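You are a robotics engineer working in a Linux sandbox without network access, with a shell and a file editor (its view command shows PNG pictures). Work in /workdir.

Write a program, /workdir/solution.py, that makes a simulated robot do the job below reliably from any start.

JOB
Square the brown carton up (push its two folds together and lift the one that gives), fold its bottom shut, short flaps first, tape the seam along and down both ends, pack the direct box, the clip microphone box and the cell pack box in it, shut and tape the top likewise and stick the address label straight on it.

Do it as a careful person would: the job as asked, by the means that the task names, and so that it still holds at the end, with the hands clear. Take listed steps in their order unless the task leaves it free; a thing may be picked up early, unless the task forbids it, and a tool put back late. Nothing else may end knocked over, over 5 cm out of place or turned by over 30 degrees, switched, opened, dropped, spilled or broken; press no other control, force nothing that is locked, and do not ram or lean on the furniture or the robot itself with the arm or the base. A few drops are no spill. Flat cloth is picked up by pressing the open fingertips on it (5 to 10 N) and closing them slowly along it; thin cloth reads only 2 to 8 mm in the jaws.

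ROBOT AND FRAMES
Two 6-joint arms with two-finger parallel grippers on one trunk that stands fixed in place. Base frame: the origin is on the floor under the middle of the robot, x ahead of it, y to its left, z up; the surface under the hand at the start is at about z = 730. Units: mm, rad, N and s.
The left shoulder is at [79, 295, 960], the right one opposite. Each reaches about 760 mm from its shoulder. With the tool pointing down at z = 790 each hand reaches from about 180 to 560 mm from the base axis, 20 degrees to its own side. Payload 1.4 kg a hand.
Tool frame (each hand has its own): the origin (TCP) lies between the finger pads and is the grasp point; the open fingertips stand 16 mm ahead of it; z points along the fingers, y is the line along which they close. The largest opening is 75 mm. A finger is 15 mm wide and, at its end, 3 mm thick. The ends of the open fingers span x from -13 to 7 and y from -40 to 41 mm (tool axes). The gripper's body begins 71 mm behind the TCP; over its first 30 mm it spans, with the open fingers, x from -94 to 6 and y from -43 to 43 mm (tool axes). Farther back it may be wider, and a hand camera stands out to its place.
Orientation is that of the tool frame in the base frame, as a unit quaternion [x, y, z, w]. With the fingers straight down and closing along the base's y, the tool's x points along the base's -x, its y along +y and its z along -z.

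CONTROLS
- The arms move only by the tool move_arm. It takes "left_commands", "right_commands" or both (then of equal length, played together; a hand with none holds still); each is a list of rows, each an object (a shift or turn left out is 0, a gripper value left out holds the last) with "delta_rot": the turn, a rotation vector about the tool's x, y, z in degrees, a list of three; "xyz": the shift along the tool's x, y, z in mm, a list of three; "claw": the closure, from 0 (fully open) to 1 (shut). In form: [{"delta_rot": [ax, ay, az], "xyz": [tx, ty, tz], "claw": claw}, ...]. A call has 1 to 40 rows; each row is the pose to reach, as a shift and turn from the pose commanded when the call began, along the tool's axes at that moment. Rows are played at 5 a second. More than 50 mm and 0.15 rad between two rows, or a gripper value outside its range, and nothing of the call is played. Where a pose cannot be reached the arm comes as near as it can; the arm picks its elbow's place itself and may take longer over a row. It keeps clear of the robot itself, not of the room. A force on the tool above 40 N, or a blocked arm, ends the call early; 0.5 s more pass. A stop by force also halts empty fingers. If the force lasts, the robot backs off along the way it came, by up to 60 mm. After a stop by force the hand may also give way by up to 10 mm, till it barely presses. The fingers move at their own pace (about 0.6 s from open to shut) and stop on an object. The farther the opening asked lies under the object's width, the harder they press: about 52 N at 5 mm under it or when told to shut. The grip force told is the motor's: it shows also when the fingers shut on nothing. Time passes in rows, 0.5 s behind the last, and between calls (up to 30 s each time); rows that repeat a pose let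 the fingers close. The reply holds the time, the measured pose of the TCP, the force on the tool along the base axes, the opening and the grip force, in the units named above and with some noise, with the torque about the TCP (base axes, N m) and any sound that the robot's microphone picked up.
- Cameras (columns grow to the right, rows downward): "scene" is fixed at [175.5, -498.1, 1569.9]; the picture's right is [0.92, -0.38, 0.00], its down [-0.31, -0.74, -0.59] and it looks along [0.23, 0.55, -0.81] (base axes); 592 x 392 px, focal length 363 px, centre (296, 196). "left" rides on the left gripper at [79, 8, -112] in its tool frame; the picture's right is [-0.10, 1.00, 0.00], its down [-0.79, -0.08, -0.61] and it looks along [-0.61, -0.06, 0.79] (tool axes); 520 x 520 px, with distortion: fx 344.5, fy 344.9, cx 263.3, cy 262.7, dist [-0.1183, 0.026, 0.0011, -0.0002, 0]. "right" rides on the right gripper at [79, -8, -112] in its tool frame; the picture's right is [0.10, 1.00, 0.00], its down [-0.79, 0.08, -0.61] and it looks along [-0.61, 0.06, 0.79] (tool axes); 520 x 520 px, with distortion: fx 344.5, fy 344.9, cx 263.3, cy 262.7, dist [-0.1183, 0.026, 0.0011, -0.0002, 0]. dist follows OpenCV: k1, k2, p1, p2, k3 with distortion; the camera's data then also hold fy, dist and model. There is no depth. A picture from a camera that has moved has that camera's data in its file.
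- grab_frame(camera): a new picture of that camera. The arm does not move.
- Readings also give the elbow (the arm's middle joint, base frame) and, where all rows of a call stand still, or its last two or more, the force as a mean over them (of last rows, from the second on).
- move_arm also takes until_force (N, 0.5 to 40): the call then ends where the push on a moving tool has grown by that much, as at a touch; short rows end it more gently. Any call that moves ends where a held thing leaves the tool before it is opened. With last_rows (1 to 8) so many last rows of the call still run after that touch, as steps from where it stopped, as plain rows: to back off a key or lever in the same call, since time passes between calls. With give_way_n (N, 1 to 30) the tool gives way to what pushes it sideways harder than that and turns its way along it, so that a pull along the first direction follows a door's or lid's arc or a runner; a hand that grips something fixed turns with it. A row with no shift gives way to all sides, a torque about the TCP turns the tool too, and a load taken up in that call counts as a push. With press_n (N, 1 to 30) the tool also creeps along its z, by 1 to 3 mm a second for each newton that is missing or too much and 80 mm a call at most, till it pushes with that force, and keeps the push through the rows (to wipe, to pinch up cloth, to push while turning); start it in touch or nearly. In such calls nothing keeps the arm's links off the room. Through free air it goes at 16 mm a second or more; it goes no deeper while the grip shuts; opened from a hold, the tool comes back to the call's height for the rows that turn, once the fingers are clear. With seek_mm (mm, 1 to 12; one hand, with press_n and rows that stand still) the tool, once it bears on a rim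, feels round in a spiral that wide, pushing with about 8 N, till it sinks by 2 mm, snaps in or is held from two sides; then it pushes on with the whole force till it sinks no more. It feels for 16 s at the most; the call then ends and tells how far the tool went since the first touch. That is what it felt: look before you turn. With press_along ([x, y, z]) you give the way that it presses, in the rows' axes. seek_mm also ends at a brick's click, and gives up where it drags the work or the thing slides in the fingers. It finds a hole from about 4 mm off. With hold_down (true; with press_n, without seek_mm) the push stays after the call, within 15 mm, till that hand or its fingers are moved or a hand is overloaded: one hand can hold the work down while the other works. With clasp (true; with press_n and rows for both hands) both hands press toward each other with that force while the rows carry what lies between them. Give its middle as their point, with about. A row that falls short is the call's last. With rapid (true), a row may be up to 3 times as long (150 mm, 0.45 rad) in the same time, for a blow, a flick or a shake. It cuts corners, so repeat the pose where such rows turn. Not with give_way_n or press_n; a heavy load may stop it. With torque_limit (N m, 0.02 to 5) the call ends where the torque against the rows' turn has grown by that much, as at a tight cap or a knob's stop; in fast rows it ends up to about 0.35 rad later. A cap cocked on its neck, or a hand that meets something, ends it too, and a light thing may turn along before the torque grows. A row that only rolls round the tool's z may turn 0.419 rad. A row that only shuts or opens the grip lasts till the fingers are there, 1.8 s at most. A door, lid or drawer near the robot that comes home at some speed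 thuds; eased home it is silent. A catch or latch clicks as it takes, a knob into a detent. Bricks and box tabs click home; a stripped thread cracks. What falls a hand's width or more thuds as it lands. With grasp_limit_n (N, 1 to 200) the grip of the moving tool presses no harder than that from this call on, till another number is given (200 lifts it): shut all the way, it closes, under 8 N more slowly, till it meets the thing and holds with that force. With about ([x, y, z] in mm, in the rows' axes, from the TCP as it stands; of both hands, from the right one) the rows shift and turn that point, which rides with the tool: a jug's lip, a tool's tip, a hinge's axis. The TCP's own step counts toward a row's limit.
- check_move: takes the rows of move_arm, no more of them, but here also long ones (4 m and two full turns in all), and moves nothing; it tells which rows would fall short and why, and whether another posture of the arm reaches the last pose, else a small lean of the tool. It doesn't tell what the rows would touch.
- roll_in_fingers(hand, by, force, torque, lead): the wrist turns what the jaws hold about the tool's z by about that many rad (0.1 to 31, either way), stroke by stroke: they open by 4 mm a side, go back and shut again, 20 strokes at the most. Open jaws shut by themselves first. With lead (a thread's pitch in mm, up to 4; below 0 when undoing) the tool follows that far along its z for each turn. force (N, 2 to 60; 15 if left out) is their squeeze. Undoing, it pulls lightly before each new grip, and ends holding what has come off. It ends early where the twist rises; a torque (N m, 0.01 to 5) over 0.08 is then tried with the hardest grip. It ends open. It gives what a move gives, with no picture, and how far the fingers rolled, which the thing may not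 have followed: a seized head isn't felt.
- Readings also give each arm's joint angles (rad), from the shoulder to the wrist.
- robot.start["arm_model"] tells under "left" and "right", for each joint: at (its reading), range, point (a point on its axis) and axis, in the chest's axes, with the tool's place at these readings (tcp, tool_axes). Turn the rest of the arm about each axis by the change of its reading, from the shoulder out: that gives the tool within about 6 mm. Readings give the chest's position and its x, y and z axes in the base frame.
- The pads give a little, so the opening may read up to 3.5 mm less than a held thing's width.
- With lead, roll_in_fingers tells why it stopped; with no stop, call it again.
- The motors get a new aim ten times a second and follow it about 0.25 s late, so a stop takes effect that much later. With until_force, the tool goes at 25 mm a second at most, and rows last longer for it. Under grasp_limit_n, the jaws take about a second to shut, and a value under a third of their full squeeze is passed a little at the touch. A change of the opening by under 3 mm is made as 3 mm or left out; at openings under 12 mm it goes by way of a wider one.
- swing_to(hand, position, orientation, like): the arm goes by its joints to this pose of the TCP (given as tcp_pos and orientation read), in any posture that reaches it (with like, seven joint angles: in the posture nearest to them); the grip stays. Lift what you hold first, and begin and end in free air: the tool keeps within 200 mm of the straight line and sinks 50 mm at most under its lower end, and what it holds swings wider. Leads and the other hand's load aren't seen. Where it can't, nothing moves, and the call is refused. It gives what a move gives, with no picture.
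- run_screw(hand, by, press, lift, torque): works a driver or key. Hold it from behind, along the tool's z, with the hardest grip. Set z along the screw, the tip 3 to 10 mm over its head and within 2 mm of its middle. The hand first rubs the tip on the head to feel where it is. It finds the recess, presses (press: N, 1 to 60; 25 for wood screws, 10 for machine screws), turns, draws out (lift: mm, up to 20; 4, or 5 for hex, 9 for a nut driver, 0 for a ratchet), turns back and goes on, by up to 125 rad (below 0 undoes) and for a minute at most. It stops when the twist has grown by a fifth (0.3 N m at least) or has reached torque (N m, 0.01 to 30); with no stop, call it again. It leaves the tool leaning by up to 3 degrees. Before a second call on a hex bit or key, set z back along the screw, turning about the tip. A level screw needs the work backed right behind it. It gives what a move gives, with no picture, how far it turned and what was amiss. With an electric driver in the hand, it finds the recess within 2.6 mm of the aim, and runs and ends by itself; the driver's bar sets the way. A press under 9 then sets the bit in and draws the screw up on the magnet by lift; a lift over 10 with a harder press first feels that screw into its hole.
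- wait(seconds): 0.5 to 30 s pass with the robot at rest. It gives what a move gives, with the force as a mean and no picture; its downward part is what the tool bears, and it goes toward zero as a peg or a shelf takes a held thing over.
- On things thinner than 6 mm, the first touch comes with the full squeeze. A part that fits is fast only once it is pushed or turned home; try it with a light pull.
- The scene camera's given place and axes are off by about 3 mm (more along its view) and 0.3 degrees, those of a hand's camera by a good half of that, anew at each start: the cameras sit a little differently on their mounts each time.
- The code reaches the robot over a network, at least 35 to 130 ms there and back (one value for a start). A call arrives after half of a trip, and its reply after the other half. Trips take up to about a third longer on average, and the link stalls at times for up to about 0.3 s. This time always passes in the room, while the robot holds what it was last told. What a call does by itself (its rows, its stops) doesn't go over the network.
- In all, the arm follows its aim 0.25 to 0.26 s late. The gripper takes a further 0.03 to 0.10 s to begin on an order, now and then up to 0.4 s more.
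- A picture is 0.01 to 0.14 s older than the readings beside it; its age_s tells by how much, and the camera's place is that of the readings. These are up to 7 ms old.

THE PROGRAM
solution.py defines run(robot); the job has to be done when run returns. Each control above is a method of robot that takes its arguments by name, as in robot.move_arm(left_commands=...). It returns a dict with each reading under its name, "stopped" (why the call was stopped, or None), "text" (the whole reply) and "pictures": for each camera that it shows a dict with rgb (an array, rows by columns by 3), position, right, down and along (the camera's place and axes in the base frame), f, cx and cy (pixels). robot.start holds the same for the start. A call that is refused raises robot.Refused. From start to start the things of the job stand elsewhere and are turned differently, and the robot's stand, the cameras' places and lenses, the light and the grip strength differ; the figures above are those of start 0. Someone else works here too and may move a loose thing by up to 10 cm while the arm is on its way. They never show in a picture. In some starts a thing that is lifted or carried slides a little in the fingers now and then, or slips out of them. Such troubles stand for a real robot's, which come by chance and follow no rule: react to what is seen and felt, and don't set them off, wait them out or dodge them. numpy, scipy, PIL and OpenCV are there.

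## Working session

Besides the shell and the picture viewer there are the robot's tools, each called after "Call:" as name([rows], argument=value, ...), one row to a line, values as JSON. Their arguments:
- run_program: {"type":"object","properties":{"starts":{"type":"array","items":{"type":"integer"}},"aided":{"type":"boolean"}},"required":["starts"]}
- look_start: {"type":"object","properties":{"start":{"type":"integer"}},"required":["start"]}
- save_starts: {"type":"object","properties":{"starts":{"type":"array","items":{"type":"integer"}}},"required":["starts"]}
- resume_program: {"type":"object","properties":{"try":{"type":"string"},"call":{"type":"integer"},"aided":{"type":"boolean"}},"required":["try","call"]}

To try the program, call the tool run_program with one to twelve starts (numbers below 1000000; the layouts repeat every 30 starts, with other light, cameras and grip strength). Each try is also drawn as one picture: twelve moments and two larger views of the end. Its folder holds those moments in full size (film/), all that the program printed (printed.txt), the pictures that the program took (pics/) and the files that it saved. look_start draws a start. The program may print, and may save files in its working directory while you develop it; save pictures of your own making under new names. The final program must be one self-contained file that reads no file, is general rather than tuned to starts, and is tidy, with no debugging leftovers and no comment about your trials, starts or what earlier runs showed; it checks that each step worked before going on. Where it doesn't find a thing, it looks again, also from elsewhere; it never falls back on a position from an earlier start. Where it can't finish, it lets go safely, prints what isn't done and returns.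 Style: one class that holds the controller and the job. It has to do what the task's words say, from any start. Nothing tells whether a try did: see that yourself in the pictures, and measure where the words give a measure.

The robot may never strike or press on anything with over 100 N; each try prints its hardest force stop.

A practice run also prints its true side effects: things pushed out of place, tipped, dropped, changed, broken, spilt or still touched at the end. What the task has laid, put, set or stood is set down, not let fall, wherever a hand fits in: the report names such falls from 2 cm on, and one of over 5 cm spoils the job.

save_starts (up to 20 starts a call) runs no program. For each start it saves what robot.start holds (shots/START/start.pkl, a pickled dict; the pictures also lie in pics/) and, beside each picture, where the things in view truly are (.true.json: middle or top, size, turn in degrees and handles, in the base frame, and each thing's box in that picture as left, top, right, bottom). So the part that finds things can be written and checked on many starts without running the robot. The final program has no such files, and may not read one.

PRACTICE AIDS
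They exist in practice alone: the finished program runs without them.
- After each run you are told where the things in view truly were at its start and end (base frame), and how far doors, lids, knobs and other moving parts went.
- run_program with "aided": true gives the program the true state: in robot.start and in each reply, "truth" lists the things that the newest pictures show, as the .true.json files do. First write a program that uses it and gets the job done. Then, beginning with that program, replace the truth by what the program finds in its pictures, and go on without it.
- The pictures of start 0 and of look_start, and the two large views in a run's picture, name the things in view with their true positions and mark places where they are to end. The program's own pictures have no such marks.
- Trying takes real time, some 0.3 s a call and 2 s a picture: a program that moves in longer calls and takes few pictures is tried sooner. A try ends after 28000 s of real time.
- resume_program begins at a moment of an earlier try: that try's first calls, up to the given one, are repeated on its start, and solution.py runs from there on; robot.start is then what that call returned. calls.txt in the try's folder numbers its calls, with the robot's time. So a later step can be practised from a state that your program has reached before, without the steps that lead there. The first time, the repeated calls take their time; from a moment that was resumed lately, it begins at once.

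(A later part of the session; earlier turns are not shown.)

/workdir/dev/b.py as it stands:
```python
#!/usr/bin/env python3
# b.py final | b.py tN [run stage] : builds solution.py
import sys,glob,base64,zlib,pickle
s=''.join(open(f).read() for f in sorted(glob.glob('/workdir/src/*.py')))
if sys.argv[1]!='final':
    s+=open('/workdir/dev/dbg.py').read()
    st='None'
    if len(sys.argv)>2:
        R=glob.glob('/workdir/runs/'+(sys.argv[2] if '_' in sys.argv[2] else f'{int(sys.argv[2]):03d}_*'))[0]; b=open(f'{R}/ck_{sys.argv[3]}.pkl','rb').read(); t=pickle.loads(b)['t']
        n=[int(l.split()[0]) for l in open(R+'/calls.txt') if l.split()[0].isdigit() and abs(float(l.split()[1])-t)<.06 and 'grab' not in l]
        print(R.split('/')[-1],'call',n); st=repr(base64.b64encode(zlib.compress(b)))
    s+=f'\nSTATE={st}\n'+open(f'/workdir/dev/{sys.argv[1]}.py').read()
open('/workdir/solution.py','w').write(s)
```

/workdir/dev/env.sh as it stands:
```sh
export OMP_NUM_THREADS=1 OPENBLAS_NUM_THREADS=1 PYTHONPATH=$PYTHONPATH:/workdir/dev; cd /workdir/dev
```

```bash
cd /workdir; cat src/c_vision.py
```

```text
    # --------------------------------------------------------------------------------------------- seeing

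    def picture(self, camera):
        return self.view_of(camera, self.robot.grab_frame(camera=camera)['pictures'][camera])

    def view_of(self, camera, shot):
        """A picture without distortion, balanced on the grey of the table, and all that tells where it was taken."""
        rgb, f, c = shot['rgb'], vec(shot['f'], shot.get('fy', shot['f'])), vec(shot['cx'], shot['cy'])
        if 'dist' in shot:
            rgb = cv2.undistort(rgb, np.array([[f[0], 0, c[0]], [0, f[1], c[1]], [0, 0, 1]]), vec(*shot['dist']))
        given = vec(*shot['position']), np.array([shot['right'], shot['down'], shot['along']]).T
        view = SimpleNamespace(camera=camera, f=f, c=c, given=given, tints={}, hidden=np.zeros(rgb.shape[:2], np.uint8),
                               joints={hand: self.joints(hand) for hand in HANDS},
                               widths={hand: self.reply[hand + '_width'] for hand in HANDS})
        self.place_camera(view)
        self.mask_robot(view)
        rgb = cv2.GaussianBlur(rgb.astype(np.float32), (0, 0), 0.6)
        rows, columns = np.nonzero(view.hidden[::4, ::4] == 0)
        rays = np.c_[(4 * np.c_[columns, rows] - c) / f, np.ones(len(rows))] @ view.R.T
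        ground = view.p + rays * (view.p[2] - TABLE) / np.maximum(-rays[:, 2:], 1e-3)
        pixels = rgb[4 * rows, 4 * columns] + 1
        weight = np.where((np.abs(ground[:, :2] - (450, -100)) < (220, 520)).all(1), 1, 0.05) * (pixels.min(1) > 55)
        grey = np.ones(3)
        for limit in (0.25, 0.15, 0.08):
            neutral = weight * ((pixels / grey).min(1) > (1 - limit) * (pixels / grey).max(1)) + 1e-9
            grey = np.average(pixels, 0, neutral)
        view.hsv = cv2.cvtColor((rgb / grey).astype(np.float32), cv2.COLOR_RGB2HSV)
        return view

    def place_camera(self, view):
        error, pose = self.error[view.camera][-6:], view.given
        if view.camera in HANDS:
            q = view.joints[view.camera]
            pose = compose(self.forward(view.camera, q)[1:], compose(invert(chain(view.camera, q)[2:]), pose))
        view.p, view.R = compose(pose, (error[3:], turn(error[:3])))

    def mask_robot(self, view):
        view.hidden[:] = 0
        for hand in HANDS:
            q, half = view.joints[hand], view.widths[hand] / 2
            balls = self.balls(hand, q, 2 * half, load=None)
            _, p, R = self.forward(hand, q)
            for side in (-1, 1):
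                finger = [(x, side * y, z) for xs, ys, z in (((7, -10), (half - 1, half + 5), 17),
                                                             ((7, -94), (half - 1, half + 40), -62))
                          for x in xs for y in ys]
                paint(view.hidden, view, p + np.array(finger) @ R.T)
            if hand == view.camera:
                view.hidden[int(view.c[1] + 0.3 * view.f[1]):] = 1
                balls = balls[:9]
            depth = (balls[:, :3] - view.p) @ view.R[:, 2]
            for ball, distance in zip(balls[depth > 30], depth[depth > 30]):
                centre = project(view, ball[:3])
                if np.abs(centre - view.c).max() < 900:
                    radius = (ball[3] + 8) * view.f[0] / distance * np.linalg.norm(ball[:3] - view.p) / distance
                    cv2.circle(view.hidden, tuple(int(v) for v in centre), int(radius), 1, -1)
        view.hidden[:] = cv2.dilate(view.hidden, np.ones((7, 7), np.uint8))

    def evidence(self, view, thing, colour):
        """A colour of a thing in a picture; NaN where the robot or a nearer thing is in the way."""
        hidden = np.zeros_like(view.hidden)
        distance = np.linalg.norm(thing.p - view.p)
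        for other in self.things.values():
            for piece in parts_of(other, hidden=True) if other.name != thing.name else []:
                points = corners(piece)
                nearer = np.linalg.norm(piece.centre - view.p) < distance and points[:, 2].max() > thing.p[2]
                if nearer or thing.name == 'table':
                    paint(hidden, view, points)
        hidden = cv2.dilate(hidden, np.ones((3, 3), np.uint8)) | view.hidden
        return np.where(hidden, np.nan, tint(view, colour)[0]).astype(np.float32)

    def search(self, thing, views, low, high, yaws, step):
        """Puts a thing on the table where the pictures best show it, within a range of x, y and added yaw."""
        pieces, is_gun = parts_of(thing), thing.name == 'gun'
        pivot = pieces[0].centre if is_gun else thing.p
        spacing = np.sqrt(sum(np.prod(np.sort(2 * piece.half)[1:]) for piece in pieces) / 70)
        inside = np.vstack([lattice(piece, spacing, 4) for piece in pieces]) - pivot
        hull = cv2.convexHull(inside[:, :2].astype(np.float32))[:, 0]
        rim = np.vstack([np.linspace(a, b, 2 + int(np.linalg.norm(a - b) / spacing))[1:]
                         + unit(b - a)[::-1] * (1, -1) * (10 + step) for a, b in zip(hull, np.roll(hull, -1, 0))])
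        rim = np.c_[rim, np.full(len(rim), TABLE - pivot[2])]
        shares = cache(lambda colour: [self.evidence(view, thing, colour) for view in views])

        def share(probes, yaw, shown, hidden, colour=thing.colour):
            """For each place, the colour's share among the probes and some more that show it and that do not."""
            points = places[:, None] + probes @ rz(yaw).T
            values = np.array([sample(image, project(view, points)) for view, image in zip(views, shares(colour))])
            return (np.nansum(values, (0, 2)) + shown) / (np.isfinite(values).sum((0, 2)) + shown + hidden)

        places = np.array([(x, y, pivot[2]) for x in np.arange(low[0], high[0] + 1, step)
                           for y in np.arange(low[1], high[1] + 1, step)])
        taken = self.obstacles(('table', 'leaflet', thing.name))
        free = gaps(np.c_[places, np.full(len(places), 12)][:, None], taken) > 0
        places = places[free] if free.any() and thing.name in BOXES else places
        rough = share(GUN_HUB, 0, 0, 3, 'blue') if is_gun else share(inside[::len(inside) // 12 + 1], 0, 0, 3)
        places = places[np.argsort(-rough)[:500]]
        scores = np.array([share(inside, yaw, 0, 0.15 * len(inside)) - 0.6 * share(rim, yaw, 1, 2) for yaw in yaws])
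        if is_gun:
            handle = lattice(pieces[1], 15, 10) - pivot
            scores += np.array([share(handle, yaw, 0, 5, 'blue') - 0.4 for yaw in yaws])
        yaw, place = np.unravel_index(scores.argmax(), scores.shape)
        thing.p, thing.R = compose((places[place], rz(yaws[yaw])), (thing.p - pivot, thing.R))
        return scores.max()

    def stand(self, thing):
        """Lowers or lifts a thing onto the table."""
        thing.p = thing.p + (TABLE - points_of(thing)[:, 2].min()) * UP

    def fit(self, things, views, reaches, bend=None, calibrate=False, spread=(40, 40, 0, 0, 0, 15)):
        """Moves things till their outlines lie on the edges in the pictures, which are sought within each reach.

        spread tells how far a thing may shift and turn: along the base's axes, or those of the tool that holds it.
        bend tells the same of the carton's angles. With calibrate the errors of arms and cameras are fitted too.
        Each thing is told the share of its visible outline that matches, and the doubt that is left of its pose.
        """
        before = [copy.copy(thing) for thing in things]
        bend = np.zeros(9) if bend is None else np.asarray(bend, float)
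        spreads = [np.r_[spread, bend if thing.shape is not None else []] for thing in things]
        spreads += [ARM_SPREAD, ARM_SPREAD, SCENE_SPREAD] if calibrate else []
        cuts, sigma = np.cumsum([len(s) for s in spreads])[:-1], np.concatenate(spreads)
        x, free = np.zeros(len(sigma)), np.flatnonzero(sigma)
        if calibrate:
            x[cuts[-3]:] = np.concatenate([self.error[camera] for camera in HANDS + ('scene',)]) / sigma[cuts[-3]:]

        def adopt(values):
            values = np.split(values * sigma, cuts)
            for thing, old, change in zip(things, before, values):
                axes = self.pose(thing.holder)[1] if thing.holder else np.eye(3)
                thing.p, thing.R = old.p + axes @ change[:3], turn(axes @ np.radians(change[3:6])) @ old.R
                if thing.shape is not None:
                    thing.shape = old.shape + change[6:]
                    self.stand(thing)
            if calibrate:
                self.error = dict(zip(HANDS + ('scene',), values[-3:]))
                for view in views:
                    self.place_camera(view)

        def misses(values):
            adopt(values)
            points = [points_of(thing) for thing in things]
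            return np.concatenate([np.zeros(0)] + [
                ((project(view, points[k][a] * (1 - share) + points[k][b] * share) - target) * normal).sum(1)
                for k, view, a, b, share, target, normal in matches])

        for reach in reaches:
            matches, visible = [], np.zeros(len(things))
            for (k, thing), view in itertools.product(enumerate(things), views):
                a, b, share, pixel, normal = outline(view, thing, 4 if view.camera == 'scene' else 8)
                if len(a):
                    colour = self.evidence(view, thing, thing.colour)
                    visible[k] += np.isfinite(sample(colour, pixel - 2 * normal) + sample(colour, pixel + 2 * normal)).sum()
                    zoom = np.clip(view.f[0] / np.linalg.norm(thing.p - view.p), 1, 2.5)
                    offset = edge_offsets(colour, tint(view, thing.colour)[1], pixel, normal,
                                          int(reach * zoom) if view.camera in HANDS else max(3, reach // 3))
                    target, good = pixel + offset[:, None] * normal, np.isfinite(offset)
                    matches.append((k, view, a[good], b[good], share[good], target[good], normal[good] / zoom))
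            miss = misses(x)
            slope = np.array([misses(x + 0.01 * np.eye(len(x))[i]) - miss for i in free]).T / 0.01
            change = np.zeros(len(free))
            for scale in np.geomspace(reach / 1.5, max(0.8, reach / 8), 8):
                weighted = slope.T / (1 + ((miss + slope @ change) / scale) ** 2) ** 2 / max(2, reach / 3) ** 2
                information = weighted @ slope + np.eye(len(free))
                change = -np.linalg.solve(information, weighted @ miss + x[free])
            x[free] += change
            miss = misses(x)
        owner = np.concatenate([np.zeros(0)] + [np.full(len(match[2]), match[0]) for match in matches])
        doubt = np.zeros(len(x))
        doubt[free] = np.sqrt(np.diag(np.linalg.inv(information))) * sigma[free]
        for k, (thing, own) in enumerate(zip(things, np.split(doubt, cuts))):
            thing.match = (np.abs(miss[owner == k]) < (3 if thing.holder else 2)).sum() / (visible[k] + 3)
            thing.doubt = np.linalg.norm(own[:6])
            if thing.holder:
                thing.grip = compose(invert(self.pose(thing.holder)), (thing.p, thing.R))

    def fit_best(self, thing, views, starts, **options):
        """Fits a thing from each of some poses, and keeps the fit that matches best."""
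        fits = []
        for p, R in starts:
            fits.append(copy.copy(thing))
            fits[-1].p, fits[-1].R = p, R
            self.fit(fits[-1:], views, (18, 9, 4), **options)
        vars(thing).update(vars(max(fits, key=lambda fitted: fitted.match)))

    def slot_side(self, views):
        """Above 0 if the flat carton's upper flaps part on the side where they should."""
        carton, darkness = self.things['carton'], np.zeros(2)
        for view, (k, x) in itertools.product(views, enumerate((30, -30))):
            strip = np.array([[(x + dx, 6, z) for dx in range(-12, 13, 2)] for z in (-110, -90, -70, 70, 90, 110)])
            value = self.shown(view, view.hsv[..., 2], carton.p + strip @ carton.R.T)
            darkness[k] += np.nansum(np.maximum(0.85 - value.min(1) / np.median(value, 1), 0))
        return darkness[0] - darkness[1]

    def recognise(self, views):
        """Finds all things in the survey's pictures, and with them the errors of the arms and cameras."""
        scene = [view for view in views if view.camera == 'scene']
        carton = new_thing('carton', 'brown', [], 0, np.r_[2.0, np.zeros(8)])
        carton.R = ON_ITS_FRONT
        self.stand(carton)
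        wanted = [(carton, 180, 10, 15), (new_thing('gun', 'gun', GUN, 29, extra=GUN_NOSE), 360, 5, 10)]
        wanted += [(new_thing(name, colour, [part((0, 0, 0), size / 2)], size[2] / 2), 180, 15, 8)
                   for name, (colour, size) in BOXES.items()]

        def find(thing, period, turn_step, step, pictures, least):
            if self.search(thing, pictures, (200, -750), (900, 480), np.arange(0, period, turn_step), step) > least:
                self.things[thing.name] = thing

        self.things, self.unseen = {}, []
        for entry in wanted:
            find(*entry, scene, 0.45)
        if 'carton' not in self.things:
            find(*wanted[0], views, 0)
        self.fit(list(self.things.values()), scene, (24, 12, 6))
        self.fit(list(self.things.values()), views, (48, 36, 24, 12), calibrate=True, spread=(5, 5, 0, 0, 0, 3))
        for view in views:
            self.mask_robot(view)
        for entry in wanted:
            thing = entry[0]
            if thing.name not in self.things or thing.match < 0.55 or thing.name == 'gun':
                find(*entry, views, 0.2)
            if thing.name in BOXES:
                self.fit_best(thing, views, [(thing.p, rz(yaw) @ thing.R) for yaw in (0, 90)])
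        if self.slot_side(views) < 0:
            carton.R = rz(180) @ carton.R
        self.fit(list(self.things.values()), views, (12, 6, 4, 3), calibrate=True)
        self.find_fittings(views)

    def find_feeder(self, views, low, high):
        """Finds the feeder where it was or within a range of x and y, and the side on which the label leaves it."""
        feeder = self.things.setdefault('feeder', new_thing('feeder', 'dark', FEEDER, 37.5, extra=FEEDER_LIP))
        former = feeder.p, feeder.R
        self.search(feeder, views, low, high, np.arange(0, 90, 10), 12)
        self.fit_best(feeder, views, [former] + [(feeder.p, rz(yaw) @ feeder.R) for yaw in range(0, 180, 10)])
        sides = [rz(yaw) @ feeder.R for yaw in range(0, 360, 90)]
        feeder.R = max(sides, key=lambda R: self.label_brightness(views, R))
        self.fit([feeder], views, (9, 6, 4))

    def find_fittings(self, views):
        """Finds the feeder, the leaflet and the table's near left corner."""
        self.find_feeder(views, (250, -600), (950, 500))
        leaflet = new_thing('leaflet', 'print', LEAFLET, 133, extra=LEAFLET_STAND)
        self.search(leaflet, views, (600, -600), (1050, 200), np.arange(-32, 33, 8), 25)
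        self.search(leaflet, views, leaflet.p - 30, leaflet.p + 30, np.arange(-6, 7, 2), 6)
        self.things['leaflet'] = leaflet
        self.table = new_thing('table', 'pale', [part((250, -450, 0), (250, 450, 0.1))], 0)
        self.search(self.table, views, (100, 200), (450, 750), np.arange(-24, 25, 4), 20)
        self.fit([self.table], views, (36, 18, 9, 4))
        self.unseen = [part(self.table.p + self.table.R @ vec(780, 0, 0), (100, 1500, 900), self.table.R)]

    def shown(self, view, image, points):
        """The values that an image made from a picture has at some points; NaN where the robot is in the way."""
        return sample(np.where(view.hidden, np.nan, image).astype(np.float32), project(view, points))

    def label_brightness(self, views, R):
        """How bright the place is where the label lies on a feeder that has these axes; 0 if it is hidden."""
        points = self.things['feeder'].p + lattice(part(LABEL_ON_FEEDER + (0, 5, 0), (20, 21, 0)), 6) @ R.T
        values = np.concatenate([self.shown(view, view.hsv[..., 2], points) for view in views])
        return np.nanmedian(values) if np.isfinite(values).sum() > 15 else 0

    def mount(self, hand):
        """Pose of a hand's camera in its tool frame."""
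        shot = self.robot.start['pictures'][hand]
        axes = np.array([shot['right'], shot['down'], shot['along']]).T
        return compose(invert(chain(hand, self.joints(hand))[2:]), (vec(*shot['position']), axes))

    def viewpoints(self, hand, target, near, far, count=600):
        """Free postures from which a hand's camera sees a point beside its fingers."""
        place, axes = self.mounts[hand]
        heading, pitch, lean, roll, distance = self.random.uniform(
            (-35, -10, -35, -90, near), (35, 85, 35, 90, far), (count, 5)).T
        R = rz(bearing(target - SHOULDER[hand]) + heading) @ ry(-pitch) @ rx(lean) @ rz(roll) @ DOWN
        ray = R @ axes @ unit(vec(0, -0.36, 1))
        q = self.inverse(hand, (target - ray * distance[:, None] - R @ place, R))
        q = q[(slack(q) > 8) & (ray[:, 2] < -0.45)]
        return q[(self.clearance(hand, q) > 28) & (self.apart(hand, q) > 70)] if len(q) else q

    def survey_views(self):
        """Pictures of the whole table from postures that differ as much as possible."""
        targets = {'left': [(400, 350), (600, 200), (400, 150), (620, 0), (450, 0), (350, -100), (500, -150),
                            (400, -200), (450, -80)],
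                   'right': [(420, -520), (520, -450), (680, -300), (400, -350), (330, -220), (520, -220),
                             (420, -150), (660, -80), (450, -30)]}
        self.rest(*HANDS)
        views = [self.picture('scene')]
        for hand in HANDS:
            used = [self.aim[hand]]
            for x, y in targets[hand]:
                q = self.viewpoints(hand, vec(x, y, TABLE), 280, 450)
                if len(q):
                    novelty = np.linalg.norm((q[:, None] - used) * vec(0.3, 1, 1, 1, 1.5, 0.6), axis=-1).min(1)
                    used.append(q[novelty.argmax()])
                    self.travel(hand, used[-1], hold=3)
                    views.append(self.picture(hand))
            views.append(self.picture('scene'))
            self.rest(hand)
        return views

    def survey(self):
        """Looks the table over, once more if a thing is missing."""
        views = []
        for _ in range(2):
            views += self.survey_views()
            self.recognise(views)
            missing = [name for name in ('carton', 'gun', 'feeder', *BOXES)
                       if name not in self.things or self.things[name].match < 0.35]
            if not missing:
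                return
        raise RuntimeError('not found: ' + ', '.join(missing))

    def cameras_on(self, thing):
        """The cameras that have a thing before them."""
        cameras = ['scene']
        for hand in HANDS:
            place, axes = compose(self.pose(hand), self.mounts[hand])
            local = (points_of(thing) - place) @ axes
            if ((np.abs(local[:, :2]).max(1) < 0.75 * local[:, 2]) & (local[:, 1] < 0.25 * local[:, 2])).mean() > 0.2:
                cameras.append(hand)
        return cameras

    def place(self, thing, views, bend=None, around=130, doubt=3.5):
        """Fits a thing where it was or, failing that, around there; leaves it as it was if it isn't seen well."""
        old = copy.copy(thing)
        if bend is None and thing.shape is not None and thing.shape[SHEAR] > 20:
            bend = [2.5] + [1.5] * 8
        self.fit([thing], views, (18, 9, 4), bend)
        if thing.match < 0.6:
            near = copy.copy(thing)
            vars(thing).update(vars(old))
            span = 180 if thing.name == 'gun' else 90 if around > 200 or thing.name in BOXES else 40
            self.search(thing, views, old.p - around, old.p + around, np.arange(-span, span + 1, 8), 9)
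            yaws = (0, 90) if thing.name in BOXES else (0,)
            self.fit_best(thing, views, [(thing.p, rz(yaw) @ thing.R) for yaw in yaws], bend=bend)
            if thing.match < near.match + 0.1:
                vars(thing).update(vars(near))
        if thing.match > 0.42 and thing.doubt < doubt:
            return True
        vars(thing).update(vars(old))
        return False

    def glance(self, name, bend=None):
        """Looks for a thing without moving; tells whether it was seen."""
        thing = self.things[name]
        return self.place(thing, [self.picture(camera) for camera in self.cameras_on(thing)], bend)

    def close_view(self, hand, target):
        """A picture of a point by a hand's camera, from the nearest posture that has it in view; or none."""
        q = self.viewpoints(hand, target, 230, 420)
        if not len(q) or self.load(hand):
            return []
        self.travel(hand, q[np.linalg.norm(q - self.aim[hand], axis=1).argmin()], hold=3)
        return [self.picture(hand)]

    def views_around(self, target):
        """Pictures of a point by both hands, and by the scene camera with the arms out of the way."""
        views = []
        for hand in HANDS:
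            views += self.close_view(hand, target)
            self.rest(hand)
        return views + [self.picture('scene')]

    def seek(self, name, bend=None):
        """Finds a thing in pictures from several places, near where it was and then farther around."""
        thing = self.things[name]
        for around in (130, 400):
            if self.place(thing, self.views_around(thing.p), bend, around):
                return thing
        raise RuntimeError(f'the {name} is not to be seen')

    def look(self, name, bend=None):
        """Finds where a thing is now, if possible without moving."""
        return self.things[name] if self.glance(name, bend) else self.seek(name, bend)

    def review(self):
        """Checks in a picture of the scene whether things have been moved."""
        views = [self.picture('scene')]
        for name, thing in self.things.items():
            if name not in ('leaflet', *self.packed) and not thing.holder:
                old = copy.copy(thing)
                seen = self.place(thing, views, doubt=10) and thing.match > 0.55
                if not seen or np.linalg.norm(points_of(thing) - points_of(old), axis=1).mean() < 12:
                    vars(thing).update(vars(old))

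    def best_guess(self, guesses, views, bend=None, least=0.5):
        """Seeks each guess at how a thing lies, and gives the index of the best one if it is good; the first counts more."""
        worth = [guess.match if self.place(guess, views, bend, 260) else 0 for guess in guesses]
        worth[0] *= 1.15
        if max(worth) < least:
            raise RuntimeError(f'the {guesses[0].name} is not to be seen')
        return np.argmax(worth)

    def find_carton(self):
        """Finds the carton after a mishap, in which it may have tipped over or sprung open or shut."""
        carton, (c, Y) = self.things['carton'], self.frame()
        if self.glance('carton') and carton.match > 0.75:
            return
        ways = [(self.turns, carton.shape)]
        if self.turns == LYING:
            ways += [(LYING, np.r_[shear, np.zeros(8)]) for shear in (2, 25, 55, 90)]
        if carton.shape[SHEAR] > 75 and not self.packed:
            ways += [(turns, carton.shape) for turns in (self.turns - 1, self.turns + 1) if LYING <= turns <= UPRIGHT]
        guesses = [self.posed_carton(turns, c, Y, shape) for turns, shape in ways]
        best = self.best_guess(guesses, self.views_around(c), [8] + [6] * 8)
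        self.turns, self.things['carton'] = ways[best][0], guesses[best]

    def find_fallen(self, name):
        """Finds a thing that has left the hand; a box may lie on another side now, aslant, or in the carton."""
        thing = self.things[name]
        guesses = [copy.copy(thing)]
        if name in BOXES:
            half = thing.parts[0].half[[0, 2, 1]]
            guesses.append(new_thing(name, thing.colour, [part((0, 0, 0), half)], half[2]))
            guesses[1].p, guesses[1].R = level(thing.p, guesses[1].p[2]), thing.R
            if self.turns == UPRIGHT and self.in_carton(name):
                self.packed.append(name)
                self.jumbled = True
                thing.p = self.things['carton'].p - 30 * UP
                return
        views = self.views_around(thing.p)
        thing = self.things[name] = guesses[self.best_guess(guesses, views, least=0.4)]
        aslant = copy.copy(thing)
        self.fit([aslant], views, (12, 9, 6, 4), spread=(10, 10, 6, 8, 8, 8))
        if aslant.match > thing.match + 0.08:
            self.things[name] = aslant

    def approach(self, name, poses, width, bend=None):
        """Takes the hands to poses by a thing, and again if it then shows that the thing is gone or has been moved."""
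        for tried in range(4):
            before = points_of(self.things[name])
            self.gather(poses(), width)
            if not self.glance(name, bend) and not tried and not any(map(self.load, HANDS)):
                self.seek(name, bend)
            elif np.abs(points_of(self.things[name]) - before).mean() < 6:
                return
        raise RuntimeError(f'the {name} does not stay in its place')
```

```bash
cd /workdir; cat src/e_handling.py
```

```text
    # ------------------------------------------------------------------------------- taking and setting down

    def holding(self, hand, width):
        return abs(self.reply[hand + '_width'] - width) < 9 and self.reply[hand + '_gripper_force'] > 4

    def bearing_load(self, hand, pose, *loads):
        """The aim for a pose with the weight of what the hand holds, and further loads."""
        thing = self.load(hand)
        if thing:
            p, R = compose(pose, thing.grip)
            loads += ((p + R @ thing.balance, thing.weight * UP),)
        return self.pushing(hand, pose, *loads) if loads else pose

    def check_grip(self, hand):
        """Looks whether the hand's load has slid between the pads, and if so measures how it lies now."""
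        thing = self.load(hand)
        if not self.holding(hand, thing.girth):
            raise RuntimeError(f'the {thing.name} has left the hand')
        views, old = [self.picture(hand)], copy.copy(thing)
        self.fit([thing], views, (12, 6, 4), spread=(8, 2, 3, 1, 4, 3))
        if thing.match < 0.5:
            p, R = self.pose(hand)
            swings = [turn(R[:, 1] * np.radians(angle)) for angle in (0, -20, 20, -45, 45)]
            starts = [(p + swing @ (old.p + along * old.R[:, 0] - p), swing @ old.R)
                      for swing in swings for along in (0, -30, 30, 60, 90)]
            self.fit_best(thing, views + [self.picture('scene')], starts, spread=(20, 2, 12, 1, 10, 3))
        slid = np.linalg.norm(thing.p - old.p) > 4 or angle_between(thing.R, old.R) > 6
        if not slid or thing.match < 0.5 or thing.doubt > 12:
            thing.p, thing.R, thing.grip = old.p, old.R, old.grip

    def take(self, hand, name, grip, girth, force):
        """Takes a thing from the table with a grip given in its frame, and lifts it."""
        thing, opening = self.things[name], opening_for(name, girth)

        def at(up):
            return shifted(compose((thing.p, thing.R), grip), up * UP)

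        self.approach(name, lambda: {hand: at(60)}, {hand: opening})
        self.move({hand: at(22)}, hold=1)
        self.move({hand: shifted(at(0), self.settle(hand, at(22)))}, step=10, hold=1)
        self.grip(hand, 0, grasp_limit_n=force)
        lifts = at(12), at(LIFT)
        thing.holder, thing.girth, thing.origin = hand, girth, (thing.p, thing.R)
        self.homes.setdefault(name, thing.origin)
        measured = compose(invert(self.pose(hand)), thing.origin)[0]
        thing.grip = vec(measured[0], invert(grip)[0][1], measured[2]), invert(grip)[1]
        if not self.holding(hand, girth):
            raise RuntimeError(f'the fingers have missed the {name}')
        self.move({hand: [self.bearing_load(hand, pose) for pose in lifts]}, step=12, hold=2)
        self.check_grip(hand)
        if thing.grip[0][2] > measured[2] + 9:
            self.release(hand, thing.origin)
            raise RuntimeError(f'the {name} has slid in the fingers')
        return thing

    def over(self, hand, place, up):
        """The tool's pose with its load so high over a place."""
        return shifted(compose(place, invert(self.load(hand).grip)), up * UP)

    def drawn_in(self, hand, place):
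        """A place for the hand's load, as much nearer to the shoulder as it takes to reach it."""
        places = [(place[0] + short * unit(level(SHOULDER[hand] - place[0], 0)), place[1]) for short in range(0, 121, 10)]
        return next((near for near in places
                     if all(slack(self.inverse(hand, self.over(hand, near, up))) > -8 for up in (0, 60))), place)

    def release(self, hand, place):
        """Lowers the hand's load onto the table, where it gets this pose, and leaves it."""
        place = self.drawn_in(hand, place)
        thing, above = self.load(hand), self.over(hand, place, 60)
        self.move({hand: self.bearing_load(hand, self.over(hand, place, 12))}, step=15, hold=1)
        self.move({hand: self.over(hand, place, -1)}, step=5, hold=2)
        self.grip(hand, opening_for(thing.name, thing.girth))
        thing.holder, thing.p, thing.R = None, *place
        self.move({hand: above}, hold=1)
        self.glance(thing.name)

    def set_down(self, hand, place):
        self.travel(hand, self.bearing_load(hand, self.over(hand, self.drawn_in(hand, place), LIFT)), hold=2)
        self.check_grip(hand)
        self.release(hand, place)

    def grip_ease(self, hand, thing, grips, opening):
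        """For each grip, how easily a hand gets to a thing with it and away again."""
        poses = [shifted(compose((thing.p, thing.R), grip), up * UP) for grip in grips for up in (0, 60)]
        flat = ('carton',) if self.things['carton'].shape[SHEAR] < 20 else ()
        ease = self.ease(hand, poses, opening, (thing.name, 'table', *flat))
        ground = [(p + hand_balls(hand, opening)[:12, :3] @ R.T)[:, 2].min() - TABLE - 20 for p, R in poses[::2]]
        return np.minimum(ease.reshape(-1, 2).min(1), ground)

    # -------------------------------------------------------------------------------------- clearing the way

    def packing_pose(self, name, c, Y, up):
        """The left tool's pose, and the box's, with a box so high over its place in the upright carton."""
        (x, y), offset, lean = PACKING[name]
        box = self.things[name]
        tilt = rx(np.interp(up, (95, 185), (0, -12))) @ ry(np.interp(up, (14, 70, 185), (lean, lean, -12)))
        place = c + Y @ vec(x, y, box.parts[0].half[2] - 45 + up), Y @ tilt @ rz(90)
        return compose(place, box_grip(box, 180, 0, offset, 11)[0]), place

    def packing_grips(self, box):
        return [box_grip(box, yaw, 0, PACKING[box.name][1], 11)[0] for yaw in (180, 0)]

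    @contextmanager
    def supposing(self, **changes):
        """Within this, the named things are thought replaced, or gone."""
        present = self.things
        self.things = {name: thing for name, thing in {**present, **changes}.items() if thing}
        try:
            yield
        finally:
            self.things = present

    def carton_for_packing(self):
        """The open carton where it is, or will be, while it is packed."""
        carton = self.things['carton']
        if self.turns == UPRIGHT and carton.shape[TOP:TOP + 2].min() < -15:
            return carton
        return self.posed_carton(UPRIGHT, *self.stations['pack'], np.r_[90, [90] * 4, -40, -40, 0, 0])

    def readiness(self, box, direct=True):
        """How easily the left hand could take a box for packing; unless direct, any grip counts for a little."""
        opening = 2 * box.parts[0].half[1] + 20
        with self.supposing(carton=self.carton_for_packing()):
            ease = self.grip_ease('left', box, self.packing_grips(box), opening).max()
            if ease < 9 and not direct:
                grips = [box_grip(box, yaw, pitch, 0, 18)[0] for yaw in (0, 180) for pitch in (0, 24, 45)]
                ease = max(ease, min(self.grip_ease('left', box, grips, opening).max(), 9))
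        return ease

    def transfer_plan(self, hand, box, places):
        """The best (worth, grip, girth, place) to take a box to one of some (worth, box) places with a hand."""
        yaws = range(0, 360, 90 if box.parts[0].half[0] < 32 else 180)
        grips = [box_grip(box, yaw, pitch, 0, 18) + (abs(pitch),)
                 for yaw in yaws for pitch in (0, 12, -12, 24, -24, 36, -36, 45, -45, 52, -52, 60, -60)]
        opening = min(WIDEST, max(girth for _, girth, _ in grips) + 20)
        start = self.grip_ease(hand, box, [grip for grip, _, _ in grips], opening)
        usable = [k for k in np.argsort(-start)[:8] if start[k] > -1]
        plans = []
        for worth, place in places[:40] if usable else []:
            for spin in yaws if len(yaws) == 2 else (0, 180):
                turned = copy.copy(place)
                turned.R = place.R @ rz(spin)
                end = self.grip_ease(hand, turned, [grips[k][0] for k in usable], opening)
                plans += [(min(start[k], there, 12) + worth - 0.05 * grips[k][2], *grips[k][:2], (turned.p, turned.R))
                          for k, there in zip(usable, end) if there > -1]
        return max(plans, key=lambda plan: plan[0], default=None)

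    def transfer(self, hand, name, plan):
        """Carries out a plan to move a box, and tells whether there was one."""
        if plan:
            self.take(hand, name, *plan[1:3], 25)
            self.set_down(hand, plan[3])
            if hand == 'right':
                self.rest(hand)
        return bool(plan)

    def parking_places(self, box, reserved, direct):
        """Places for a box that are out of the way and handy for packing, each with its worth, the best first."""
        places = self.free_places(box, reserved, range(230, 680, 30), range(140, 520, 30), range(0, 180, 30))
        places = sorted(places, key=lambda place: 0.02 * place[1].p[0] - min(place[0], 20))[:220]
        places = [(min(room, self.readiness(moved, direct), 20), moved) for room, moved in places]
        return sorted(places, key=lambda place: -place[0] - 0.02 * place[1].p[1])

    def room_to_pack(self, box, others, reserved):
        """Balls that fill the room for the next box and the hand on it, from which the other boxes have to keep."""
        if min(self.room_for(box, reserved), self.readiness(box)) < 6:
            with self.supposing(**dict.fromkeys(others)):
                places = self.parking_places(box, reserved, True)[:30]
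            box = max(places, default=(0, box), key=lambda place: place[0] + 0.2 * min(self.readiness(place[1]), 10))[1]
        grips, opening = self.packing_grips(box), 2 * box.parts[0].half[1] + 20
        with self.supposing(carton=self.carton_for_packing(), **dict.fromkeys(others)):
            p, R = compose((box.p, box.R), grips[self.grip_ease('left', box, grips, opening).argmax()])
        hand = hand_balls('left', opening)
        return np.vstack([np.c_[p + hand[:, :3] @ R.T, hand[:, 3]], self.load_balls(box, (box.p, box.R))])

    def box_handiness(self, box):
        grips = [box_grip(box, yaw, pitch, 0, 18)[0] for yaw in range(0, 360, 90 if box.parts[0].half[0] < 32 else 180)
                 for pitch in (0, 24, 45)]
        return max(self.grip_ease(hand, box, grips, WIDEST).max() for hand in HANDS)

    def park(self, name, reserved, urgent, towed):
        """Moves a box if it should be and can be moved, and tells so; unless it is urgent, it may wait less handily."""
        box = self.things[name]
        state, places = min(self.room_for(box, reserved), self.readiness(box, urgent)), []
        if state > 5:
            return False
        for direct, least in [(True, state + 4)] if urgent else [(True, 5), (False, state + 4)]:
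            places = [place for place in self.parking_places(box, reserved, direct) if place[0] > least]
            if self.transfer('left', name, self.transfer_plan('left', box, places)):
                return True
        if places and towed:
            return self.fetch_box(name)
        return bool(places) and self.transfer('right', name, self.relay_plan(box))

    def fetch_box(self, name):
        """Tows a box that no hand can grip to where one can, and tells whether it did."""
        box = self.things[name]
        shift = self.fetching(box, self.box_handiness) if self.box_handiness(box) < 0 else None
        if shift is not None:
            self.tow(name, shift)
        return shift is not None

    def park_boxes(self):
        """Moves the boxes that are in the way to the left, and the next one to be packed to where it is handy."""
        first, *others = [name for name in BOXES if name not in self.packed]
        reserved = self.reserved(self.stations if self.turns != UPRIGHT else ['pack'])
        wider = np.vstack([reserved, self.room_to_pack(self.things[first], others, reserved)])
        for _ in range(4 + 3 * len(others)):
            names = sorted([first] + others, key=lambda name: -self.things[name].p[1])
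            if not any(self.park(name, reserved if name == first else wider, name == first, towed)
                       for towed in (False, True) for name in names):
                return

    def relay_plan(self, box):
        """A plan for the right hand to bring a box to where the left one gets it well."""
        points = np.vstack([lattice(piece, 40) for piece in parts_of(self.things['carton'])])
        places = self.free_places(box, np.c_[points, np.full(len(points), 8)], range(280, 620, 40), range(-160, 240, 40),
                                  range(0, 180, 45))
        grips = [box_grip(box, yaw, pitch, 0, 18)[0] for yaw in (0, 180) for pitch in (0, 24)]
        places = [(min(room, self.grip_ease('left', moved, grips, WIDEST).max(), 12) - 0.01 * moved.p[1], moved)
                  for room, moved in places if room > 5 and np.linalg.norm(moved.p - box.p) > 50]
        return self.transfer_plan('right', box, sorted([p for p in places if p[0] > 4], key=lambda place: -place[0]))

    def carrying(self, place):
        """The ease of the best grip for carrying the gun to a place, and that grip."""
        gun, there = self.things['gun'], copy.copy(self.things['gun'])
        there.p, there.R = place
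        ease = np.minimum(self.grip_ease('right', gun, GUN_CARRY, 66), self.grip_ease('right', there, GUN_CARRY, 66))
        best = np.argmax(np.minimum(ease, 14) - 0.5 * np.arange(len(ease)))
        return ease[best], GUN_CARRY[best]

    def carry_gun(self, place):
        self.take('right', 'gun', self.carrying(place)[1], 22, 200)
        self.set_down('right', place)

    def gun_handiness(self, gun):
        return self.grip_ease('right', gun, GUN_CARRY, 66).max()

    def fetch_gun(self):
        """Tows the gun to where the right hand can grip it."""
        self.homes.setdefault('gun', (self.things['gun'].p, self.things['gun'].R))
        shift = self.fetching(self.things['gun'], self.gun_handiness)
        if shift is None:
            raise RuntimeError('the gun cannot be gripped')
        self.tow('gun', shift)

    def ready_gun(self):
        """Turns the gun to where the right hand can take it for work, clear of the carton's stations."""
        gun = self.things['gun']
        reserved = self.reserved(self.stations if self.things['carton'].shape[SHEAR] < 20 else ['tape'])

        def worth(room, placed):
            return min(room, self.grip_ease('right', placed, [GUN_WORK], 66)[0], 20)

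        for _ in range(5):
            now = worth(self.room_for(gun, reserved), gun)
            if now > min(self.gun_worth - 6, 6):
                return
            places = self.free_places(gun, reserved, range(300, 600, 30), range(-680, -330, 30), range(20, 120, 10))
            places = sorted([(worth(*place), place[1]) for place in places], key=lambda place: -place[0])[:60]
            self.gun_worth = places[0][0] if places else now
            places = [(min(value, self.carrying((placed.p, placed.R))[0] + 8), placed) for value, placed in places]
            value, best = max(places, default=(now, None),
                              key=lambda place: place[0] - 0.01 * np.linalg.norm(place[1].p - gun.p))
            if value > max(now, min(self.gun_worth - 6, 4)):
                self.carry_gun((best.p, best.R))
                self.rest('right')
                return
            if self.gun_worth > now + 6:
                self.fetch_gun()
        raise RuntimeError('there is no place for the gun')

    def return_gun(self):
        """Puts the gun back as it lay; where the grip does not reach that far, it is towed the last of the way."""
        p, R = self.homes['gun']
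        places = [(p + short * unit(level(SHOULDER['right'] - p, 0)), R) for short in range(0, 161, 10)]
        for _ in range(7):
            gun = self.look('gun')
            off, straight = np.linalg.norm(gun.p - p), angle_between(gun.R, R) < 15
            if straight and off < 25:
                return
            place = next((place for place in places if self.carrying(place)[0] > 0), None)
            if straight and off < (np.linalg.norm(place[0] - p) + 25 if place else 170):
                self.tow('gun', level(p - gun.p, 0))
            elif place:
                self.carry_gun(place)
            else:
                self.fetch_gun()
        raise RuntimeError('the gun is not back in its place')

    # ------------------------------------------------------------------------- sliding things under the fingertips

    def drag_way(self):
        """The poses through which the flat carton best gets past the other things to its squaring place."""
        (c, Y), (goal, heading) = self.frame(), self.stations['square']
        start, end = vec(*c[:2], 0), vec(*goal[:2], wrap(bearing(heading[:, 0]) - bearing(Y[:, 0])))
        rim = lattice(part((0, 0, 0), (121, 171, 0)), 30)
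        rim = rim[(np.abs(rim[:, :2]) > (120, 170)).any(1)]
        obstacles, plans = self.obstacles(('table', 'carton')), []
        turning = [start[:2], (start + end)[:2] / 2]
        turning += [end[:2] + by for by in itertools.product(range(-120, 61, 30), range(-90, 91, 45))]
        for place, shares in itertools.product(turning, ((0, 1), (0.5, 0.5))):
            stops = [start] + [vec(*place, share * end[2]) for share in shares] + [end]
            legs = [np.linalg.norm((b - a) * (1, 1, 3)) for a, b in zip(stops, stops[1:])]
            way = np.vstack([start] + [np.linspace(a, b, 1 + int(np.ceil(leg / 15)))[1:]
                                       for a, b, leg in zip(stops, stops[1:], legs)])
            middles, axes = np.c_[way[:, :2], np.full(len(way), TABLE + 10)], rz(way[:, 2]) @ Y
            rims = middles[:, None] + rim @ np.swapaxes(axes, 1, 2)
            room = np.minimum(gaps(np.concatenate([rims, 0 * rims[..., :1]], -1), obstacles),
                              self.on_table(middles[:, None]) - 60)
            plans.append((sum(legs) + (np.maximum(18 - room, 0) ** 2).sum() / 4, list(zip(middles, axes))))
        return min(plans, key=lambda plan: plan[0])[1]

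    def drag_holds(self, way):
        """How easily the hands lead the flat carton along a way, and each one's spot on it, heading and roll."""
        Y, plans = way[len(way) // 2][1], []
        for slant, shift in itertools.product((0, -20, 20, -40, 40), ((0, 0, 0), (-40, 0, 0), (0, 40, 0), (40, 0, 0))):
            holds, eases, postures = {}, [], {}
            for hand in HANDS:
                spot = np.clip((shift + rz(slant) @ vec(0, 90 * SIDE[hand], 0)) @ Y, (-100, -150, 0), (100, 150, 0))
                points = np.array([c + A @ spot for c, A in (way[0], way[len(way) // 2], way[-1])])
                points = np.vstack([points, points[::2] + 40 * UP])
                leans = list(itertools.product(-SIDE[hand] * vec(80, 60, 40, 20), (0, -40, 40)))
                ease = self.ease(hand, [on_top(point, *lean) for lean in leans for point in points], 0, ('table', 'carton'))
                ease = np.minimum(ease.reshape(len(leans), -1).min(1), 20) - 0.1 * np.arange(len(leans))
                holds[hand] = spot, *leans[ease.argmax()]
                postures[hand] = np.array([self.inverse(hand, on_top(point, *holds[hand][1:])) for point in points])
                eases += [ease.max(), self.on_table(points) - 10]
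            if min(eases) > -10:
                eases.append(ball_gaps(*[self.balls(hand, postures[hand], 0) for hand in HANDS]).min() - 20)
            plans.append((min(eases) - 0.05 * (abs(slant) + np.abs(shift).sum()), holds))
        return max(plans, key=lambda plan: plan[0])

    def drag(self, name, way, holds, force):
        """Presses fingertips on a thing and leads it along a way; a hold is a spot on it and the lean of the tool."""
        thing, last = self.things[name], len(way) - 1

        def aim(hand, k, push, up):
            point, before = (way[i][0] + way[i][1] @ holds[hand][0] for i in (k, max(k - 1, 0)))
            pull = 0.4 * (push + thing.weight) * (point - before) / max(np.linalg.norm(point - before), 2) * (push > 0)
            return self.pushing(hand, on_top(point + up * UP, *holds[hand][1:]), (point, pull - push * UP))

        def play(*stages, **options):
            self.move({hand: [aim(hand, *stage) for stage in stages] for hand in holds}, **options)

        self.gather({hand: aim(hand, 0, 0, 40) for hand in holds}, dict.fromkeys(holds, 0))
        before = points_of(thing)
        self.glance(name)
        if np.abs(points_of(thing) - before).mean() < 6:
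            play((0, 0, 6), step=12)
            play((0, force, -1), step=4, hold=2)
            play(*[(k, force, -1) for k in range(len(way))], step=8, hold=2)
            thing.p, thing.R = compose(way[last], compose(invert(way[0]), (thing.p, thing.R)))
            play((last, 0, 8), (last, 0, 40), step=12, hold=1)

    def towing(self, thing, shift):
        """How easily a hand slides a thing by a shift, the way of its top and that hand's hold."""
        behind_hub = thing.R @ GUN[0].centre - 26 * unit(shift)
        top = level(thing.p + behind_hub * (thing.name == 'gun'), points_of(thing)[:, 2].max())
        points, plans = [top, top + shift, top + 40 * UP, top + shift + 40 * UP], []
        for hand in HANDS:
            headings = bearing(top - SHOULDER[hand]) + vec(0, -20, 20)
            leans = [(heading, roll, lean) for lean, roll in ((38, 0), (46, 0), (54, 50), (54, -50), (62, 75), (62, -75))
                     for heading in headings]
            ease = self.ease(hand, [on_top(point, *lean) for lean in leans for point in points], 0, [thing.name])
            ease = np.minimum(ease.reshape(len(leans), -1).min(1), 15) - 0.1 * np.arange(len(leans))
            plans.append((ease.max(), {hand: (np.zeros(3), *leans[ease.argmax()])}))
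        ease, holds = max(plans, key=lambda plan: plan[0])
        return ease, [(top + share * shift, np.eye(3)) for share in np.linspace(0, 1, 6)], holds

    def tow(self, name, shift):
        thing, before = self.things[name], self.things[name].p
        self.drag(name, *self.towing(thing, shift)[1:], 3 + 1.5 * thing.weight)
        if np.linalg.norm(self.seek(name).p - before) < 0.2 * np.linalg.norm(shift):
            raise RuntimeError(f'the {name} does not follow the fingertips')

    def fetching(self, thing, handiness):
        """The shift that makes a thing the most handy and by which it can be towed, if one does it any good."""
        points = np.vstack([lattice(piece, 30) for piece in parts_of(thing, hidden=True)])
        others, now, plans = self.obstacles(('table', thing.name)), handiness(thing), []

        def room(shift):
            return min(gaps(np.c_[points + shift, np.zeros(len(points))], others), self.on_table(points + shift) + 20)

        for length, angle in itertools.product((40, 80, 120), range(0, 360, 20)):
            moved, shift = copy.copy(thing), rz(angle) @ vec(length, 0, 0)
            moved.p = thing.p + shift
            if min(room(share * shift) for share in (0.3, 0.6, 1)) > min(room(0) - 1, 10):
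                plans.append((min(handiness(moved), 14) - 0.02 * length, shift))
        plans = sorted([plan for plan in plans if plan[0] > now + 5], key=lambda plan: -plan[0])
        return next((shift for _, shift in plans if self.towing(thing, shift)[0] > -3), None)

    def move_flat_carton(self):
        """Drags the flat carton, stroke by stroke, till it lies well for squaring."""
        wanted = min(self.comfort('square', *self.stations['square']) - 4, 10)
        for _ in range(10):
            self.look('carton')
            way = self.drag_way()
            if len(way) < 2 or self.comfort('square', *self.frame()) > wanted:
                return
            way = [pose for pose in way if angle_between(pose[1], way[0][1]) < 62]
            for count in (len(way), len(way) * 2 // 3, len(way) // 3):
                ease, holds = self.drag_holds(way[:max(count, 2)])
                if ease > 6:
                    break
            self.drag('carton', way[:max(count, 2)], holds, 3)
        raise RuntimeError('the flat carton does not come to its place')
```

```bash
. /workdir/dev/env.sh; python3 b.py final; cd /workdir; head -45 solution.py; awk 'length>120 {print FILENAME":"FNR": "length}' src/*.py; cat > dev/unused.py <<'EOF'
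import ast,re,collections
s=open('/workdir/solution.py').read(); t=ast.parse(s)
names=collections.Counter(re.findall(r'[A-Za-z_]\w*',s))
for n in ast.walk(t):
    if isinstance(n,ast.FunctionDef) and names[n.name]<2: print('unused def',n.name)
    if isinstance(n,(ast.Import,ast.ImportFrom)):
        for a in n.names:
            if names[a.asname or a.name.split('.')[0]]<2: print('unused import',a.name)
for n in t.body:
    if isinstance(n,ast.Assign):
        for x in ast.walk(n.targets[0]):
            if isinstance(x,ast.Name) and names[x.id]<2: print('unused const',x.id)
loads={n.attr for n in ast.walk(t) if isinstance(n,ast.Attribute) and isinstance(n.ctx,ast.Load)}
for n in ast.walk(t):
    if isinstance(n,ast.Attribute) and isinstance(n.ctx,ast.Store) and n.attr not in loads: print('attr never read',n.attr,n.lineno)
    if isinstance(n,ast.FunctionDef):
        st={x.id for x in ast.walk(n) if isinstance(x,ast.Name) and isinstance(x.ctx,ast.Store)}|{a.arg for a in n.args.args}
        ld={x.id for x in ast.walk(n) if isinstance(x,ast.Name) and isinstance(x.ctx,ast.Load)}
        for v in st-ld-{'_','self'}: print('unused local',n.name,v)
EOF
python3 dev/unused.py; grep -n "lagging\|def main" -A3 dev/dbg.py | head -30
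```

```text
"""Squares a flat carton up, shuts and tapes its bottom, packs three boxes, shuts, tapes and labels it.

Lengths are in mm, forces in N, joint angles in rad and all other angles in degrees. A pose is a pair of
a position and a rotation matrix in the base frame.
"""
import copy
import itertools
from contextlib import contextmanager
from functools import cache
from types import SimpleNamespace

import cv2
import numpy as np
from scipy.sparse.csgraph import dijkstra
from scipy.spatial.transform import Rotation


# ---------------------------------------------------------------------------------------------- geometry

def vec(*values):
    return np.array(values, float)


def unit(v):
    return v / np.linalg.norm(v)


def sin(degrees):
    return np.sin(np.radians(degrees))


def cos(degrees):
    return np.cos(np.radians(degrees))


def wrap(degrees, period=360):
    return (degrees + period / 2) % period - period / 2


def bearing(v):
    return np.degrees(np.arctan2(v[1], v[0]))


def about(axis, degrees):
    """Rotation matrix about a coordinate axis, or a stack of them."""
src/c_vision.py:152: 124
src/c_vision.py:384: 125
src/d_stations.py:114: 122
src/d_stations.py:143: 123
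src/e_handling.py:63: 122
src/e_handling.py:218: 121
src/e_handling.py:325: 124
src/e_handling.py:364: 121
src/f_carton.py:56: 121
src/f_carton.py:300: 122
src/g_tape.py:5: 123
src/g_tape.py:8: 124
src/g_tape.py:40: 123
src/h_pack.py:87: 124
src/h_pack.py:88: 129
unused def run
unused def __init__
unused local rehearsal straight
unused local raise_fold c
73:    def lagging(self, *a):
74:        r = super().lagging(*a); a[0] == 'left' and r < 1 or self.log(f' lag {a[0][0]} {r:.1f}'); return r
75-    def checkpoint(self, name):
76-        s = {k: v for k, v in vars(self).items() if k not in ('robot', 'reply', 'truth', 'fresh', 'seen') and not callable(v)}
77-        pickle.dump(dict(t=self.reply['t'], state=s), open(f'ck_{name}.pkl', 'wb'))
--
104:def main(robot):
105-    d = Dbg(robot)
106-    if STATE: vars(d).update(pickle.loads(zlib.decompress(base64.b64decode(STATE)))['state']); d.troubles = 0; [vars(t).setdefault(k, v) for n, t in d.things.items() for k, v in vars(new_thing(n, t.colour, t.parts, t.p[2] - TABLE)).items()]
107-    else: pickle.dump(dict(robot.start), open('start.pkl', 'wb'))
```

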